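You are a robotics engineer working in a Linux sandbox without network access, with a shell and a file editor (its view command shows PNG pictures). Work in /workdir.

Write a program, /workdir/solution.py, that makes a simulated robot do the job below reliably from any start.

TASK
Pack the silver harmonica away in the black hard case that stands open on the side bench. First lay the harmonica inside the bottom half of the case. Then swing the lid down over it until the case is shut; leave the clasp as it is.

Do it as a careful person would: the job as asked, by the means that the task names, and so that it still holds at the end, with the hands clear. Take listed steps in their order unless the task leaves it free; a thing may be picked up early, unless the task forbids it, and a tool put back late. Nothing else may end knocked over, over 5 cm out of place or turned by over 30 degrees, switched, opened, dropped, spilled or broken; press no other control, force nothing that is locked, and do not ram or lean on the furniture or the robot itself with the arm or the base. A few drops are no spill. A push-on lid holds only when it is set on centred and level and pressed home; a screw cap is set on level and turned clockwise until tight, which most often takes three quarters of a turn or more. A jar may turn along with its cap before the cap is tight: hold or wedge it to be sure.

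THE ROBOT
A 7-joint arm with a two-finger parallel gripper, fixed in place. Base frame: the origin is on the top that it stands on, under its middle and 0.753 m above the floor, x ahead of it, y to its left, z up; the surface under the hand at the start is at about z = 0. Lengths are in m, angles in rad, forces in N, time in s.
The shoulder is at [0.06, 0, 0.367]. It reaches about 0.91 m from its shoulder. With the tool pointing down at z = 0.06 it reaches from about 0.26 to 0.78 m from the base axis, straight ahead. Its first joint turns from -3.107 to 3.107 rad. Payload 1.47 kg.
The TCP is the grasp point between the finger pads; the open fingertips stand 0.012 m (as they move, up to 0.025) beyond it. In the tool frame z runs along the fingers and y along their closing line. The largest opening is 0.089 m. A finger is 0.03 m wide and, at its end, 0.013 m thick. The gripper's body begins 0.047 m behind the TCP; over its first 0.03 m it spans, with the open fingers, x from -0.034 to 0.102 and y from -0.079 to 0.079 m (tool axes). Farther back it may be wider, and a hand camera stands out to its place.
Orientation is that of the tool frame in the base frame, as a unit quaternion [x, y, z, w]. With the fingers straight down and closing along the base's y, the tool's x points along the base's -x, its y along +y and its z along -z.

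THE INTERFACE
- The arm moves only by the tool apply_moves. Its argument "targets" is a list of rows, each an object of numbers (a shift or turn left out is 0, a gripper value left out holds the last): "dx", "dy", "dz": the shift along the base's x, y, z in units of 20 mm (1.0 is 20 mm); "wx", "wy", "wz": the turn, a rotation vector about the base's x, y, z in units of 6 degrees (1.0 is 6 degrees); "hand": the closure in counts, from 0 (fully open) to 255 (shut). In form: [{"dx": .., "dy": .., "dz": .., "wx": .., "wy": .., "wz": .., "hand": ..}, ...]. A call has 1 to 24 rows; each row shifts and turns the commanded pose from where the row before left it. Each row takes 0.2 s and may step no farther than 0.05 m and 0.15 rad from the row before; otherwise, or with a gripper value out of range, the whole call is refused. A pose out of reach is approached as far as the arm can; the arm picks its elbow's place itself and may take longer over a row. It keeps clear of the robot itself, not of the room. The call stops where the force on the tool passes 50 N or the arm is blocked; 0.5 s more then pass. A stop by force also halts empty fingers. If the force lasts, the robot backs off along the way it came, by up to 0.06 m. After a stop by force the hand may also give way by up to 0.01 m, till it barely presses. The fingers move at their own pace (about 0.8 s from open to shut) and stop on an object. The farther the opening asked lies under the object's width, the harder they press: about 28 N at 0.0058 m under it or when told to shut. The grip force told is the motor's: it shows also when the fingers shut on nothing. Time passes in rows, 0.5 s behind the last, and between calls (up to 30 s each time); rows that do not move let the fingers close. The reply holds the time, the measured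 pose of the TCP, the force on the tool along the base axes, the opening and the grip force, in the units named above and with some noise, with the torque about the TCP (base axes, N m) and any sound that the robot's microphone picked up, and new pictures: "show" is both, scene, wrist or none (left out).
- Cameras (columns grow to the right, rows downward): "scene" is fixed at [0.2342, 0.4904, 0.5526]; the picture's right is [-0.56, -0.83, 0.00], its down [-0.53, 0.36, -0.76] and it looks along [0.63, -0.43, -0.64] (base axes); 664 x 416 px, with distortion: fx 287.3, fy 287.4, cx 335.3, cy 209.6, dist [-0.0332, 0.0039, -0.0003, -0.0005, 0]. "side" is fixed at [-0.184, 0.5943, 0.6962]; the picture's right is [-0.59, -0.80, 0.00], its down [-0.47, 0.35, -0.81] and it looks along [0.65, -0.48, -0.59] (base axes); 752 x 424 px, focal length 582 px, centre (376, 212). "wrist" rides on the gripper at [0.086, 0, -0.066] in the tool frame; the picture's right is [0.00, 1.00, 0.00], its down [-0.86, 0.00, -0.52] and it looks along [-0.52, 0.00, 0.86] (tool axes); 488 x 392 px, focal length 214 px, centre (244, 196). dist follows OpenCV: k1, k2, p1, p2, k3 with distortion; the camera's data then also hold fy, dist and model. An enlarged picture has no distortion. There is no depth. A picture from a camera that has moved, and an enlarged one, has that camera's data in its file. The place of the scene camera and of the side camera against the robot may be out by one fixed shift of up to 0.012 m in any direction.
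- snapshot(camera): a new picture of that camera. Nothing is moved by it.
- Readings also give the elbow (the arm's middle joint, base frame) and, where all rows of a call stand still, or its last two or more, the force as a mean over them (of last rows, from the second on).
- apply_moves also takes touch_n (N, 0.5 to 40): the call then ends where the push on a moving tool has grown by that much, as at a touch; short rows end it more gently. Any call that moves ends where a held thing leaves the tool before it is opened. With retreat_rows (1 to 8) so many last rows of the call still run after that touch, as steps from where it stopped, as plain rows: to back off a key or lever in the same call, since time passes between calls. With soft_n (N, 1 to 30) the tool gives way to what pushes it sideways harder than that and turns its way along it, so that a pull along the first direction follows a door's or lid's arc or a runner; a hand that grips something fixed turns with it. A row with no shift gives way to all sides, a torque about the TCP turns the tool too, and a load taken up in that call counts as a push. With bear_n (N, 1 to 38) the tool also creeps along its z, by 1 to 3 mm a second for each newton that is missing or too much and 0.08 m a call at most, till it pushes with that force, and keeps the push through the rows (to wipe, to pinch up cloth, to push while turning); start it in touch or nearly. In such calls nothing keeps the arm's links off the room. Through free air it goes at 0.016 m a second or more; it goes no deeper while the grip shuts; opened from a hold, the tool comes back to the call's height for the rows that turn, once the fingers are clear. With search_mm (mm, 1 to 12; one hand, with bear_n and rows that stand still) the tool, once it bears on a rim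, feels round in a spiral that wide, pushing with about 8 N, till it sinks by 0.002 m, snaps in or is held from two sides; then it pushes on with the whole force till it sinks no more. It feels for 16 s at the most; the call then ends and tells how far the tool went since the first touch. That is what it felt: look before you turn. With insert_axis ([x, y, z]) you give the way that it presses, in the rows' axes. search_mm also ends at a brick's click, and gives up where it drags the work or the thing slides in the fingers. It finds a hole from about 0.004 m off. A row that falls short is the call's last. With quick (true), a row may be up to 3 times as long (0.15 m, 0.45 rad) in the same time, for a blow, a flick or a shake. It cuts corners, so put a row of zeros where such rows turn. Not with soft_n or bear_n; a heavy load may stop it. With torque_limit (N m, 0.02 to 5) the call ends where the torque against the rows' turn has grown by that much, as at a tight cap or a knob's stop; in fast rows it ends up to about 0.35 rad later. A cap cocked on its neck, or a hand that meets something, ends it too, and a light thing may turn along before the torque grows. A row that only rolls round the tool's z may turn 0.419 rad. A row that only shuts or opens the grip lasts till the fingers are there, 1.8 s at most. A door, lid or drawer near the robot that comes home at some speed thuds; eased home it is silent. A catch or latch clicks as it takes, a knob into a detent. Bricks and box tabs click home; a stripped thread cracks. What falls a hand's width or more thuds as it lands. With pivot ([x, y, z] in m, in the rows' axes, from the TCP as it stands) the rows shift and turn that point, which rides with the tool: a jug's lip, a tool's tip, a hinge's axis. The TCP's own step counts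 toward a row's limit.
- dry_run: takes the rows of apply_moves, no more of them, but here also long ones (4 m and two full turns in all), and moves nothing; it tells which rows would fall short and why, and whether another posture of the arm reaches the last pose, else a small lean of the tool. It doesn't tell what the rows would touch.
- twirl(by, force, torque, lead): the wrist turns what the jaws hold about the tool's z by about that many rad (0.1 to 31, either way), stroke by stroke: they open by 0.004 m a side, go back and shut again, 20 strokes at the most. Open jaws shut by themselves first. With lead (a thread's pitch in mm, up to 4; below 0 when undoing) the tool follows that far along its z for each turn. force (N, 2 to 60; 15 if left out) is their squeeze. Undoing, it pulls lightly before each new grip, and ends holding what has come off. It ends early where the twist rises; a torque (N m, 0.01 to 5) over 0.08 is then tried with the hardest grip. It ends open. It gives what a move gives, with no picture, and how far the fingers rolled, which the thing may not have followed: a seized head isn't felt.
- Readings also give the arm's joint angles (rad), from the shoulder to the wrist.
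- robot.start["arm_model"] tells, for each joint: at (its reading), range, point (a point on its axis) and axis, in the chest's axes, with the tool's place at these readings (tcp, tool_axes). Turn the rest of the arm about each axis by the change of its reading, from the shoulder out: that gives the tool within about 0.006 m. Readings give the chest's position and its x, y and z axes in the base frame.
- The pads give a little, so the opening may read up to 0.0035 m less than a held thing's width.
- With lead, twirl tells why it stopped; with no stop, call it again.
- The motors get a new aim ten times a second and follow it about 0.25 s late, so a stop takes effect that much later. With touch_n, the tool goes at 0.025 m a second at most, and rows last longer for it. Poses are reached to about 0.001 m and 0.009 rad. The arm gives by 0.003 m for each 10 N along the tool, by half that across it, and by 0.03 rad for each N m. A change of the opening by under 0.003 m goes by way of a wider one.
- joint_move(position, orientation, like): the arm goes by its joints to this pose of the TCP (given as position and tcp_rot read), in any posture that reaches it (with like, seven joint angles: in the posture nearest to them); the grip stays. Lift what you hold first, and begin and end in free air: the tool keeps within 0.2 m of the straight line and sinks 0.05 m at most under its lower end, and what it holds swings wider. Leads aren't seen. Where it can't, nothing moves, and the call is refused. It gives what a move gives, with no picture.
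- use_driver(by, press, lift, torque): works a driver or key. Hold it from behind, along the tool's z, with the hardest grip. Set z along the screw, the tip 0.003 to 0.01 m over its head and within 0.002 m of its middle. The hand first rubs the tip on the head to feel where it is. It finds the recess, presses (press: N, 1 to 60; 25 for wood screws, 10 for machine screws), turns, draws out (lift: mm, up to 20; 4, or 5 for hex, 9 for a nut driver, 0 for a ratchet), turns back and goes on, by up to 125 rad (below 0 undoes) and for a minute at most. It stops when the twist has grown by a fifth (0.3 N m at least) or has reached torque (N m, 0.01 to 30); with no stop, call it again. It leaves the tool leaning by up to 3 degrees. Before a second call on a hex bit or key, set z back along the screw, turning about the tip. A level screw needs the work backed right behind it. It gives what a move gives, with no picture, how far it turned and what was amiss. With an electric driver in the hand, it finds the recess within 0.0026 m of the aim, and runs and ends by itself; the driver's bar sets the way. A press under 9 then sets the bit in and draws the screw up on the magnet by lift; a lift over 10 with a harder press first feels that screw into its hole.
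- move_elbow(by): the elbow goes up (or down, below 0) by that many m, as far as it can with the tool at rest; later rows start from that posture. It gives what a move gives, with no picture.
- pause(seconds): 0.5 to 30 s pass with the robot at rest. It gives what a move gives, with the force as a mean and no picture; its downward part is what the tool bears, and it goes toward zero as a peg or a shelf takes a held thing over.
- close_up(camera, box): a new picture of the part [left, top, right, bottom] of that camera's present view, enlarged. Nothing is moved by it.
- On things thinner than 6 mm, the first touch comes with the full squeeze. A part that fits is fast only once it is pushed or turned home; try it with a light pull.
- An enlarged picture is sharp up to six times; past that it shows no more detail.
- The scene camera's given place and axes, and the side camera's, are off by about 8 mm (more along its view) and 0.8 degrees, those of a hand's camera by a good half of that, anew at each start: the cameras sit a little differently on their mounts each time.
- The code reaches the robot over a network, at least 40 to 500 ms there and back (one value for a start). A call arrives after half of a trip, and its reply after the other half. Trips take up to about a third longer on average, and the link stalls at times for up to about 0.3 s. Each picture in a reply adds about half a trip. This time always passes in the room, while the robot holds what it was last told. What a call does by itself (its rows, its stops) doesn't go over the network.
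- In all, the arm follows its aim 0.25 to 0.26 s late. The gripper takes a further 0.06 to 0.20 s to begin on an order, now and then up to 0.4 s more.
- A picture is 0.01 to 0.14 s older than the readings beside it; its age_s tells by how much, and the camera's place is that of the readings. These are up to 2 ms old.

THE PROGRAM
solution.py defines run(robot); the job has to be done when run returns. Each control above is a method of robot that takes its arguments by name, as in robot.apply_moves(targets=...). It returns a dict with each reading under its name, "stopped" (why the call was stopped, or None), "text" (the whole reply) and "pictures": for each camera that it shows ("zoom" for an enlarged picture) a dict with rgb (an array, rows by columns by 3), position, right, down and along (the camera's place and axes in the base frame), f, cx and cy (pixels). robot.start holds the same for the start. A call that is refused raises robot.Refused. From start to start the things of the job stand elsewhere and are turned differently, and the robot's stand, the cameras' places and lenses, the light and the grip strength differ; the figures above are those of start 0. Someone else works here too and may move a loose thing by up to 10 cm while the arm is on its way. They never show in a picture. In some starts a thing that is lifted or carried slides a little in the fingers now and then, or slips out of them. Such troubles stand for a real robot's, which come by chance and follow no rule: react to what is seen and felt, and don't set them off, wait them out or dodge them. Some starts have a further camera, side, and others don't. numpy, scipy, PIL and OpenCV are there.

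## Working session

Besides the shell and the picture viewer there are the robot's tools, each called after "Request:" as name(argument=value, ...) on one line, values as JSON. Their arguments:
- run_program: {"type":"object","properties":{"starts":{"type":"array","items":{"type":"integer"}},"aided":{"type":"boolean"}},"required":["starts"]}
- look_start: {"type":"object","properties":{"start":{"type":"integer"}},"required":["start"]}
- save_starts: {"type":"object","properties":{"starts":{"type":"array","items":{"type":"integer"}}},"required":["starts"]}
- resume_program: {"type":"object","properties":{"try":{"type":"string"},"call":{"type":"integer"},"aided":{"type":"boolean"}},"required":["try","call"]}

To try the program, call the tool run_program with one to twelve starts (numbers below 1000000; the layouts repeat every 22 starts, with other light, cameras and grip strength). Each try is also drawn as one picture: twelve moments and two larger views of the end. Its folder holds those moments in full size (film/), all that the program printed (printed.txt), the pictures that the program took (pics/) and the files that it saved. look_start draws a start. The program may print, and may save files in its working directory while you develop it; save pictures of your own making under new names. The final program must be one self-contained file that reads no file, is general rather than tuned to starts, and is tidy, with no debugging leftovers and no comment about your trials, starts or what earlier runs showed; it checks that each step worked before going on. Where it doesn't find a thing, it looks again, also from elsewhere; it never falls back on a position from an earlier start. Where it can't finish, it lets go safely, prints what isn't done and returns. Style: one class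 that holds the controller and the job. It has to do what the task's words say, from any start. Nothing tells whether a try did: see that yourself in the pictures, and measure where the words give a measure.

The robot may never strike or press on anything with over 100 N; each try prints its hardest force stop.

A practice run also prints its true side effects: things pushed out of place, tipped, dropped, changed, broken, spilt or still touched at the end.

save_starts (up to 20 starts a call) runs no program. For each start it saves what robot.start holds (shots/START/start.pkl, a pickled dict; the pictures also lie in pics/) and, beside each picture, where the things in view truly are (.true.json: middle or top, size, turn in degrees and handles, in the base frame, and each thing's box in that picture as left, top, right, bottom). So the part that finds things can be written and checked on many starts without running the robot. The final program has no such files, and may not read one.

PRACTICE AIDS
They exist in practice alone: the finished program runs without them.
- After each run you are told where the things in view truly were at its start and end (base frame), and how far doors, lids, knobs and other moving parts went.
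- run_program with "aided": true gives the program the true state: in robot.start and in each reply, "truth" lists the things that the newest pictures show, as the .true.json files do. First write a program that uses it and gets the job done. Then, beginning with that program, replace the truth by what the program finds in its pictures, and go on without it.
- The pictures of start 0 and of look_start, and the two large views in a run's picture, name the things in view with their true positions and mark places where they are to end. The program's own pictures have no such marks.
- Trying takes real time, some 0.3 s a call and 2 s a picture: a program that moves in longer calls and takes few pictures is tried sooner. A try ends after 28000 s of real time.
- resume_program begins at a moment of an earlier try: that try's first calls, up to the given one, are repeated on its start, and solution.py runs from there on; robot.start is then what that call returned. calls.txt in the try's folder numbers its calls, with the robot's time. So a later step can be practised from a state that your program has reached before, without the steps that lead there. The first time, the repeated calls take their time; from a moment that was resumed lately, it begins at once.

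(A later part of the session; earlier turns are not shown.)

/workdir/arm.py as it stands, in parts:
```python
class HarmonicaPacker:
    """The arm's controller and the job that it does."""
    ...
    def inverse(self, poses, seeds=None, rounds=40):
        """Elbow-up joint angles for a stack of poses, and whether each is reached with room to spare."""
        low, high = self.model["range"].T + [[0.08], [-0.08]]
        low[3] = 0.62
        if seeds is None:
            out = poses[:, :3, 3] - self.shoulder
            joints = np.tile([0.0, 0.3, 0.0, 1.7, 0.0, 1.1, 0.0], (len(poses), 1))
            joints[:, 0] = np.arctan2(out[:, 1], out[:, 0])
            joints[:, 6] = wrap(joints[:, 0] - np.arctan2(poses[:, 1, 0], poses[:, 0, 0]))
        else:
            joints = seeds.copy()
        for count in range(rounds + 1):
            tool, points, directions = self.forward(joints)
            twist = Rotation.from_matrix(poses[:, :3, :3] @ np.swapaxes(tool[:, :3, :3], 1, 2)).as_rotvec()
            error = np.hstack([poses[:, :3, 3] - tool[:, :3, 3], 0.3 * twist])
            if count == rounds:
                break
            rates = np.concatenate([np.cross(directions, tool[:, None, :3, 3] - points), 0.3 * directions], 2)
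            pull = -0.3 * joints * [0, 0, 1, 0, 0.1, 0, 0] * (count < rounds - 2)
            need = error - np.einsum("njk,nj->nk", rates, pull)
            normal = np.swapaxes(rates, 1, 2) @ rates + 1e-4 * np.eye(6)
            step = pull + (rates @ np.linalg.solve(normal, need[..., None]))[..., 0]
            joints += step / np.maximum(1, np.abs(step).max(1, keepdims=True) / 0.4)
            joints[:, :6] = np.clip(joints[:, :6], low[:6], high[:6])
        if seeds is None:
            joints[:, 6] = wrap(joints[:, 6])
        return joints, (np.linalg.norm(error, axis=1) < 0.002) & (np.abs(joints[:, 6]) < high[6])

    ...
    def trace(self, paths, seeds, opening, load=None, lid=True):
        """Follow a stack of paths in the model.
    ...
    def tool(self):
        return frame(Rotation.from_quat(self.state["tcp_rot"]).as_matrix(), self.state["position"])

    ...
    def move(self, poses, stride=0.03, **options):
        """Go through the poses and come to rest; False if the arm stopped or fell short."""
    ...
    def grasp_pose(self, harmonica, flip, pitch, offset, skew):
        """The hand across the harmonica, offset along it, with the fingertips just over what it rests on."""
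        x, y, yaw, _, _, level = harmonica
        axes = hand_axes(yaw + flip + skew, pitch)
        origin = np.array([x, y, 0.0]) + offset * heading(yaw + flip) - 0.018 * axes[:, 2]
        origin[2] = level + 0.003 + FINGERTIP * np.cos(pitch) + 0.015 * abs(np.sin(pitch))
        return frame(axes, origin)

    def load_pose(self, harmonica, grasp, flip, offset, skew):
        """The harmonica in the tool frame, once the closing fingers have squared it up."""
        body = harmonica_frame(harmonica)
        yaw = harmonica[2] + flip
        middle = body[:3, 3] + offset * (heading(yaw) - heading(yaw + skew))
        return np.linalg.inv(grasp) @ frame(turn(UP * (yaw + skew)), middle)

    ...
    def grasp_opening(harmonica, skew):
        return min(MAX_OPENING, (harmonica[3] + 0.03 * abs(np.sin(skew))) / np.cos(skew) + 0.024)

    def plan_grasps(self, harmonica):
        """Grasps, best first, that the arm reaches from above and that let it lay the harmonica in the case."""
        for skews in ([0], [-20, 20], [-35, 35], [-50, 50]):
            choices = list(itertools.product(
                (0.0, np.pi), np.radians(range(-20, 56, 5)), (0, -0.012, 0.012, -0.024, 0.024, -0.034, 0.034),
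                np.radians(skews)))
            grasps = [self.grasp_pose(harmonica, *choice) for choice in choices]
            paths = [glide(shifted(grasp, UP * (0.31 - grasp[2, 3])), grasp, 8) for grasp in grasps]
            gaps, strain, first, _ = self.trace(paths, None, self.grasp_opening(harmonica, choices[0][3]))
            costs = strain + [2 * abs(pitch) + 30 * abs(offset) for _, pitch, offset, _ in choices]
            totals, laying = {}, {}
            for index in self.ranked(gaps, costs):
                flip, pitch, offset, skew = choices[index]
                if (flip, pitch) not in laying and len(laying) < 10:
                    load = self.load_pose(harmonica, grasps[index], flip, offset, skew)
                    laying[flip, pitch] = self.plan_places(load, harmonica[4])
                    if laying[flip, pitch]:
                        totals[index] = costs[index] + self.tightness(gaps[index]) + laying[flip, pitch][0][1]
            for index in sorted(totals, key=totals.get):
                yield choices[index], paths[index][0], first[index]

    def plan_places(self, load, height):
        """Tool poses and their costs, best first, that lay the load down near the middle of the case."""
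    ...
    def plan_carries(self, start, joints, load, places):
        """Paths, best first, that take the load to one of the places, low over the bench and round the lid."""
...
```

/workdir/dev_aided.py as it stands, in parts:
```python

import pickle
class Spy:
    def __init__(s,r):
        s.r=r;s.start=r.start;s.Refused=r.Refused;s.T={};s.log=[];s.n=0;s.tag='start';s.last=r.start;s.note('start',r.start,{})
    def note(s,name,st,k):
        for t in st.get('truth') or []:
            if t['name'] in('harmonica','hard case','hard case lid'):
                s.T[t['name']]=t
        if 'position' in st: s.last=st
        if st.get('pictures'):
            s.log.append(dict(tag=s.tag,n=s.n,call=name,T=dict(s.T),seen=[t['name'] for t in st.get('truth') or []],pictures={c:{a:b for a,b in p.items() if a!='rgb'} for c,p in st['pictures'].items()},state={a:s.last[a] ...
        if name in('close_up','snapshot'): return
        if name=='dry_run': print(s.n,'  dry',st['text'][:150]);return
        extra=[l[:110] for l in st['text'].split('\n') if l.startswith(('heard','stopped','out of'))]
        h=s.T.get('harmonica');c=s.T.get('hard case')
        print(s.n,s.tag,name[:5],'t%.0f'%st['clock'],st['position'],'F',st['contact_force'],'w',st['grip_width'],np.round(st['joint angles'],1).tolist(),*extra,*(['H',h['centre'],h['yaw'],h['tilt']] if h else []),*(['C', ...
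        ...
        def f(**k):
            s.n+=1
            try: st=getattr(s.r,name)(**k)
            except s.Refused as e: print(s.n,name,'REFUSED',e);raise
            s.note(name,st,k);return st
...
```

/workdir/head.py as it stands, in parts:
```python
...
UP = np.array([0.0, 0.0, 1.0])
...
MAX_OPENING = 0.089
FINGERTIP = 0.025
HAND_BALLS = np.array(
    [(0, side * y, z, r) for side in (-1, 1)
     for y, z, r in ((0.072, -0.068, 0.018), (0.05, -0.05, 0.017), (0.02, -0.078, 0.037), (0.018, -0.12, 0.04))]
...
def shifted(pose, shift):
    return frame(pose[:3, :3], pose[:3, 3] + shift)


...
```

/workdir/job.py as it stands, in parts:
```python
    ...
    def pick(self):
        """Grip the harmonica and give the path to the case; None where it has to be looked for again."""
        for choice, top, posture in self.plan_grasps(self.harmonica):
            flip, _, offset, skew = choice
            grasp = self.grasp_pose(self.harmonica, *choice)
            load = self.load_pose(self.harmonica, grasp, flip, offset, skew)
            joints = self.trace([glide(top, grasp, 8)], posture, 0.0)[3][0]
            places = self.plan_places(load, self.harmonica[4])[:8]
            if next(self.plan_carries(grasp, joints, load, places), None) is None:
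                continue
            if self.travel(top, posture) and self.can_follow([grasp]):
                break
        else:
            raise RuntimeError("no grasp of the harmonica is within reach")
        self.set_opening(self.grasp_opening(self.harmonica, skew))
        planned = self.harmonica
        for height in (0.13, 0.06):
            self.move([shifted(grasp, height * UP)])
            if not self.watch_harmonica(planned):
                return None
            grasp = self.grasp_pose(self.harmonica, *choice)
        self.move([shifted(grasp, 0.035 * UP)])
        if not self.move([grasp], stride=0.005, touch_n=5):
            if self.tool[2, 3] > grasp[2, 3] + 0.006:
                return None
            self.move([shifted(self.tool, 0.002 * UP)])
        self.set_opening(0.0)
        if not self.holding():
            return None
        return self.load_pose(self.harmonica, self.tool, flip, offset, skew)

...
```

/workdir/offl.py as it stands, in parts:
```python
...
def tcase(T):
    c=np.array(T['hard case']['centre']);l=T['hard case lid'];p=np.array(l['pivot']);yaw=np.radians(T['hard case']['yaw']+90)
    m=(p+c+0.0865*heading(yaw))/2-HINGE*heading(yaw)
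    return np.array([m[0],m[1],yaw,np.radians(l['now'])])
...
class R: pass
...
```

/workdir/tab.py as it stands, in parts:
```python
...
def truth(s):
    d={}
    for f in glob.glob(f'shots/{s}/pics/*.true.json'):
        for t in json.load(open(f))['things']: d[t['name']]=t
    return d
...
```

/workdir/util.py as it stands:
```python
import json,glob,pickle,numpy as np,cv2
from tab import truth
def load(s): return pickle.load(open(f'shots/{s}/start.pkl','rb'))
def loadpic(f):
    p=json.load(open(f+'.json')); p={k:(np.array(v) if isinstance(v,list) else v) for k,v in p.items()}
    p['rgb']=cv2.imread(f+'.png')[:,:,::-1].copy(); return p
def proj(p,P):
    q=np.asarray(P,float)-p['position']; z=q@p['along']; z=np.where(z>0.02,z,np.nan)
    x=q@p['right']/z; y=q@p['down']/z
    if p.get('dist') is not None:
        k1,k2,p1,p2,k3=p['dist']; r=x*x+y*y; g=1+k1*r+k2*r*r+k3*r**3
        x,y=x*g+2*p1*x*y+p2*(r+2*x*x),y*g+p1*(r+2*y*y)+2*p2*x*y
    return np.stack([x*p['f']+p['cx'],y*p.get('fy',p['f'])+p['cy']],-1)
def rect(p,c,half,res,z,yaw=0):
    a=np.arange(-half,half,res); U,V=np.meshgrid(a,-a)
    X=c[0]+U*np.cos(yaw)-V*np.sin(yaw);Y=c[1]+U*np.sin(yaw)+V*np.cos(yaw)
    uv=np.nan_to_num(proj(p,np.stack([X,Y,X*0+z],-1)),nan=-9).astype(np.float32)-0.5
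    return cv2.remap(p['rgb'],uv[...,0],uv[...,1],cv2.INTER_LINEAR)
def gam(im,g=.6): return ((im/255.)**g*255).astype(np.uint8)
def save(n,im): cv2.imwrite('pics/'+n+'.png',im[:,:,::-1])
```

```bash
cd /workdir; sed -i 's/^CASE_FLOOR = .*/CASE_FLOOR = 0.0065/' head.py; sed -i 's/low\[3\] = 0.62/low[3] = 0.47/' arm.py; sed -n 17,45p runs/005_start0/printed.txt | cut -c1-260; cat > reach.py <<'E'
from offl import *
r=R();r.start=load(17);P=HarmonicaPacker(r);P.case=tcase(truth(17))
for rel in (0,20,40,60,75,90):
  out=[]
  for skews,offs in (([0],[0,-.034,.034]),([-20,20,-35,35],[-.034,.034]),([-50,50],[-.034,.034]),([0,-20,20,-35,35,-50,50],[-.05,-.042,.042,.05])):
    best=0
    ch=list(itertools.product((0.,np.pi),np.radians(range(0,61,5)),offs,np.radians(skews)))
    for x in np.arange(.8,1,.005):
        h=np.array([x,0,np.radians(rel),.028,.021,0])
        g=np.array([P.grasp_pose(h,*c) for c in ch])
        gaps=P.trace(g[:,None],None,.05)[0]
        if (gaps>.008).any(): best=x;bc=ch[np.argmax(gaps>.008)]
        else: break
    out.append('%.3f(p%.0f)'%(best,np.degrees(bc[1])))
  print(rel,out)
E
python3 reach.py
```

```text
23 start apply t43 [0.5103, 0.4348, 0.0277] F [0.0, 0.3, 0.5] w 0.028 [0.8, 1.0, -0.0, 1.5, 0.0, 0.7, 0.3] H [0.511, 0.436, 0.011] -155.0 0 C [0.355, 0.259] -48.0 90.0
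24   dry every row is in reach
25 start apply t49 [0.5094, 0.4353, 0.0781] F [0.4, -0.5, -0.4] w 0.028 [0.8, 0.9, -0.0, 1.5, 0.0, 0.8, 0.3] H [0.51, 0.436, 0.061] -155.0 0 C [0.355, 0.259] -48.0 90.0
27 start apply t56 [0.5973, 0.1773, 0.0775] F [-0.2, -0.7, -0.2] w 0.028 [0.6, 0.7, -0.3, 1.8, 0.3, 0.6, 0.9] H [0.598, 0.177, 0.06] 139.0 0 C [0.355, 0.259] -48.0 90.0
28 start apply t56 [0.5976, 0.1775, 0.0776] F [-0.4, 0.2, 0.0] w 0.028 [0.6, 0.7, -0.3, 1.8, 0.3, 0.6, 0.9] H [0.598, 0.177, 0.06] 139.0 0 C [0.355, 0.259] -48.0 90.0
30 start apply t63 [0.356, 0.2646, 0.0776] F [0.3, 0.3, -0.8] w 0.028 [1.3, 0.4, -0.4, 2.5, 0.5, 0.3, 2.3] H [0.356, 0.264, 0.06] 72.0 0 C [0.355, 0.259] -48.0 90.0
31 start apply t64 [0.3562, 0.2645, 0.0776] F [0.2, 0.5, 0.1] w 0.028 [1.3, 0.4, -0.4, 2.5, 0.5, 0.3, 2.3] H [0.356, 0.264, 0.06] 72.0 0 C [0.355, 0.259] -48.0 90.0
33 start apply t67 [0.3558, 0.2633, 0.0575] F [0.4, -0.2, -1.7] w 0.028 [1.2, 0.4, -0.4, 2.5, 0.6, 0.3, 2.2] H [0.356, 0.263, 0.04] 72.0 0 C [0.355, 0.259] -48.0 90.0
34 start apply t71 [0.3573, 0.2641, 0.0339] F [-0.1, 0.7, 0.7] w 0.028 [1.1, 0.5, -0.3, 2.4, 0.6, 0.2, 2.1] stopped in row 15: the force on the tool changed by as much as was asked; the commanded pose now lies on the r H [0.357, 0.263, 0.017] 72.0 0 C [0.355, 
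35 start apply t72 [0.3573, 0.2641, 0.0339] F [0.2, -0.4, -0.7] w 0.0452 [1.1, 0.5, -0.3, 2.4, 0.6, 0.2, 2.1] H [0.357, 0.263, 0.017] 72.0 0 C [0.355, 0.259] -48.0 90.0
36 start apply t75 [0.357, 0.2642, 0.0841] F [-0.5, 0.1, 0.2] w 0.0452 [1.3, 0.4, -0.5, 2.5, 0.5, 0.4, 2.3] H [0.357, 0.263, 0.017] 72.0 0 C [0.355, 0.259] -48.0 90.0
37 start apply t76 [0.3571, 0.2642, 0.0839] F [0.0, 0.7, 0.1] w 0.0886 [1.3, 0.4, -0.5, 2.5, 0.5, 0.4, 2.3] H [0.357, 0.263, 0.017] 72.0 0 C [0.355, 0.259] -48.0 90.0
38 start apply t80 [0.3563, 0.2621, 0.2684] F [-0.2, 0.3, -0.3] w 0.0886 [1.4, -0.2, -0.6, 2.4, -0.2, 0.9, 2.7] H [0.357, 0.263, 0.017] 72.0 0 C [0.355, 0.259] -48.0 90.0
39 start joint t84 [0.3093, 0.2213, 0.3284] F [-0.5, 0.6, 0.0] w 0.0886 [0.7, -0.8, -0.0, 2.8, -0.0, 0.8, 0.0] H [0.357, 0.263, 0.017] 72.0 0 C [0.355, 0.259] -48.0 90.0
40 start apply t85 [0.3094, 0.2214, 0.3284] F [0.3, 0.0, 0.8] w 0.0886 [0.7, -0.8, -0.0, 2.8, -0.0, 0.8, 0.0] H [0.357, 0.263, 0.017] 72.0 0 C [0.355, 0.259] -48.0 90.0
42 start apply t88 [0.309, 0.2207, 0.3286] F [0.3, -0.5, -0.3] w 0.0 [0.7, -0.8, -0.0, 2.8, -0.0, 0.8, 0.0] H [0.357, 0.263, 0.017] 72.0 0 C [0.355, 0.259] -48.0 90.0
43 start joint t92 [0.4618, 0.356, 0.2831] F [-0.5, 0.3, -0.3] w 0.0 [0.7, 0.3, -0.0, 1.8, -0.0, 1.0, -0.0] H [0.357, 0.263, 0.017] 72.0 0 C [0.355, 0.259] -48.0 90.0
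44 start apply t94 [0.461, 0.3545, 0.2832] F [0.2, -0.6, 0.4] w 0.0 [0.7, 0.3, -0.0, 1.8, -0.0, 1.0, -0.0] H [0.357, 0.263, 0.017] 72.0 0 C [0.355, 0.259] -48.0 90.0
45   dry every row is in reach
46 start apply t97 [0.4624, 0.3542, 0.1741] F [0.8, -1.0, 0.2] w 0.0 [0.7, 0.4, 0.0, 2.0, -0.0, 0.8, -0.0] H [0.357, 0.263, 0.017] 72.0 0 C [0.355, 0.259] -48.0 90.0
48 start apply t103 [0.3235, 0.2319, 0.0992] F [0.2, -1.0, -0.4] w 0.0 [0.7, 0.2, 0.0, 2.7, 0.0, 0.3, -0.0] H [0.357, 0.263, 0.017] 72.0 0 C [0.355, 0.259] -48.0 14.0
49 start apply t105 [0.3182, 0.2286, 0.0819] F [1.1, 0.0, -0.8] w 0.0 [0.7, 0.2, 0.0, 2.7, 0.0, 0.2, -0.0] H [0.357, 0.263, 0.017] 72.0 0 C [0.355, 0.259] -48.0 7.0
50 start apply t111 [0.3183, 0.2256, 0.0649] F [-0.1, -0.2, 0.9] w 0.0 [0.7, 0.3, 0.0, 2.7, -0.0, 0.2, 0.0] stopped in row 24: the force on the tool changed by as much as was asked; the commanded pose now lies on the r H [0.357, 0.263, 0.017] 72.0 0 C [0.355, 
51 start apply t113 [0.3185, 0.2253, 0.105] F [0.7, 0.0, 0.0] w 0.0 [0.7, 0.1, 0.0, 2.7, -0.0, 0.3, -0.0] H [0.357, 0.263, 0.017] 72.0 0 C [0.355, 0.259] -48.0 -0.0
height 0.03990010001930372
52 start apply t115 [0.3184, 0.2257, 0.2702] F [0.1, -0.2, 0.3] w 0.0 [0.7, -0.4, 0.0, 2.6, 0.0, 0.9, -0.0] H [0.357, 0.263, 0.017] 72.0 0 C [0.355, 0.259] -48.0 -0.0
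53 start apply t118 [0.3184, 0.2257, 0.27] F [0.2, 0.4, -0.3] w 0.0888 [0.7, -0.4, 0.0, 2.6, 0.0, 0.9, -0.0] H [0.357, 0.263, 0.017] 72.0 0 C [0.355, 0.259] -48.0 -0.0
54 start joint t120 [0.3379, 0.2021, 0.2884] F [0.0, -0.6, -0.7] w 0.0888 [0.6, -0.6, -0.0, 2.8, 0.3, 0.7, -0.9] H [0.357, 0.263, 0.017] 72.0 0 C [0.355, 0.259] -48.0 -0.0
55 start apply t122 [0.3383, 0.2033, 0.2894] F [-0.4, 0.2, -0.4] w 0.0888 [0.6, -0.6, -0.0, 2.8, 0.3, 0.7, -0.9] H [0.357, 0.263, 0.017] 72.0 0 C [0.355, 0.259] -48.0 -0.0
0 ['0.945(p45)', '0.940(p50)', '0.895(p50)', '0.965(p50)']
20 ['0.940(p50)', '0.945(p50)', '0.930(p50)', '0.960(p50)']
40 ['0.905(p50)', '0.940(p50)', '0.940(p50)', '0.950(p50)']
60 ['0.840(p35)', '0.920(p55)', '0.930(p55)', '0.935(p50)']
75 ['0.000(p50)', '0.885(p50)', '0.910(p50)', '0.915(p55)']
90 ['0.000(p55)', '0.850(p45)', '0.885(p50)', '0.890(p55)']
```

```bash
cd /workdir; python3 - <<'E'
s=open('arm.py').read()
s=s.replace('''        for skews in ([0], [-20, 20], [-35, 35], [-50, 50]):
            choices = list(itertools.product(
                (0.0, np.pi), np.radians(range(-20, 56, 5)), (0, -0.012, 0.012, -0.024, 0.024, -0.034, 0.034),
                np.radians(skews)))
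''','''        body = (0, -0.012, 0.012, -0.024, 0.024, -0.034, 0.034)
        tiers = [(body, (-skew, skew) if skew else (0,)) for skew in (0, 20, 35, 50)]
        for offsets, skews in tiers + [((-0.042, -0.05), (0, -20, 20)), ((-0.042, -0.05), (-35, 35, -50, 50))]:
            choices = list(itertools.product((0.0, np.pi), np.radians(range(-20, 56, 5)), offsets, np.radians(skews)))
''')
s=s.replace("self.grasp_opening(harmonica, choices[0][3]))","self.grasp_opening(harmonica, choices[-1][3]))")
s=s.replace('''                if (flip, pitch) not in laying and len(laying) < 10:
''','''                if abs(offset) > END_GRIP:
                    totals[index] = costs[index]
                elif (flip, pitch) not in laying and len(laying) < 10:
''')
open('arm.py','w').write(s)
s=open('head.py').read()
s=s.replace("FINGERTIP = 0.025\n","FINGERTIP = 0.025\nEND_GRIP = 0.04\n")
open('head.py','w').write(s)
s=open('job.py').read()
s=s.replace('''            places = self.plan_places(load, self.harmonica[4])[:8]
            if next(self.plan_carries(grasp, joints, load, places), None) is None:
                continue
''','''            if abs(offset) < END_GRIP:
                places = self.plan_places(load, self.harmonica[4])[:8]
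                if next(self.plan_carries(grasp, joints, load, places), None) is None:
                    continue
''')
s=s.replace("for height in (0.13, 0.06):","for height in (0.13, 0.04):").replace("        self.move([shifted(grasp, 0.035 * UP)])\n","        self.move([shifted(grasp, 0.03 * UP)])\n")
s=s.replace('''            return None
        return self.load_pose(self.harmonica, self.tool''','''            return None
        if abs(offset) > END_GRIP:
            inward = (self.shoulder - self.tool[:3, 3]) * [1, 1, 0]
            self.move([shifted(self.tool, 0.06 * inward / np.linalg.norm(inward))], stride=0.004, touch_n=12)
            return None
        return self.load_pose(self.harmonica, self.tool''')
open('job.py','w').write(s)
s=open('dev_aided.py').read()
s=s.replace("import pickle\n","import pickle\n_f=open('trace.txt','w',buffering=1)\ndef trace_print(*a): print(*a,file=_f)\n").replace("print(s.n","trace_print(s.n").replace("l[:110]","l[:60]")
open('dev_aided.py','w').write(s)
E
cat head.py arm.py job.py dev_aided.py dev_truth.py > solution.py
```

```text
(no output)
```

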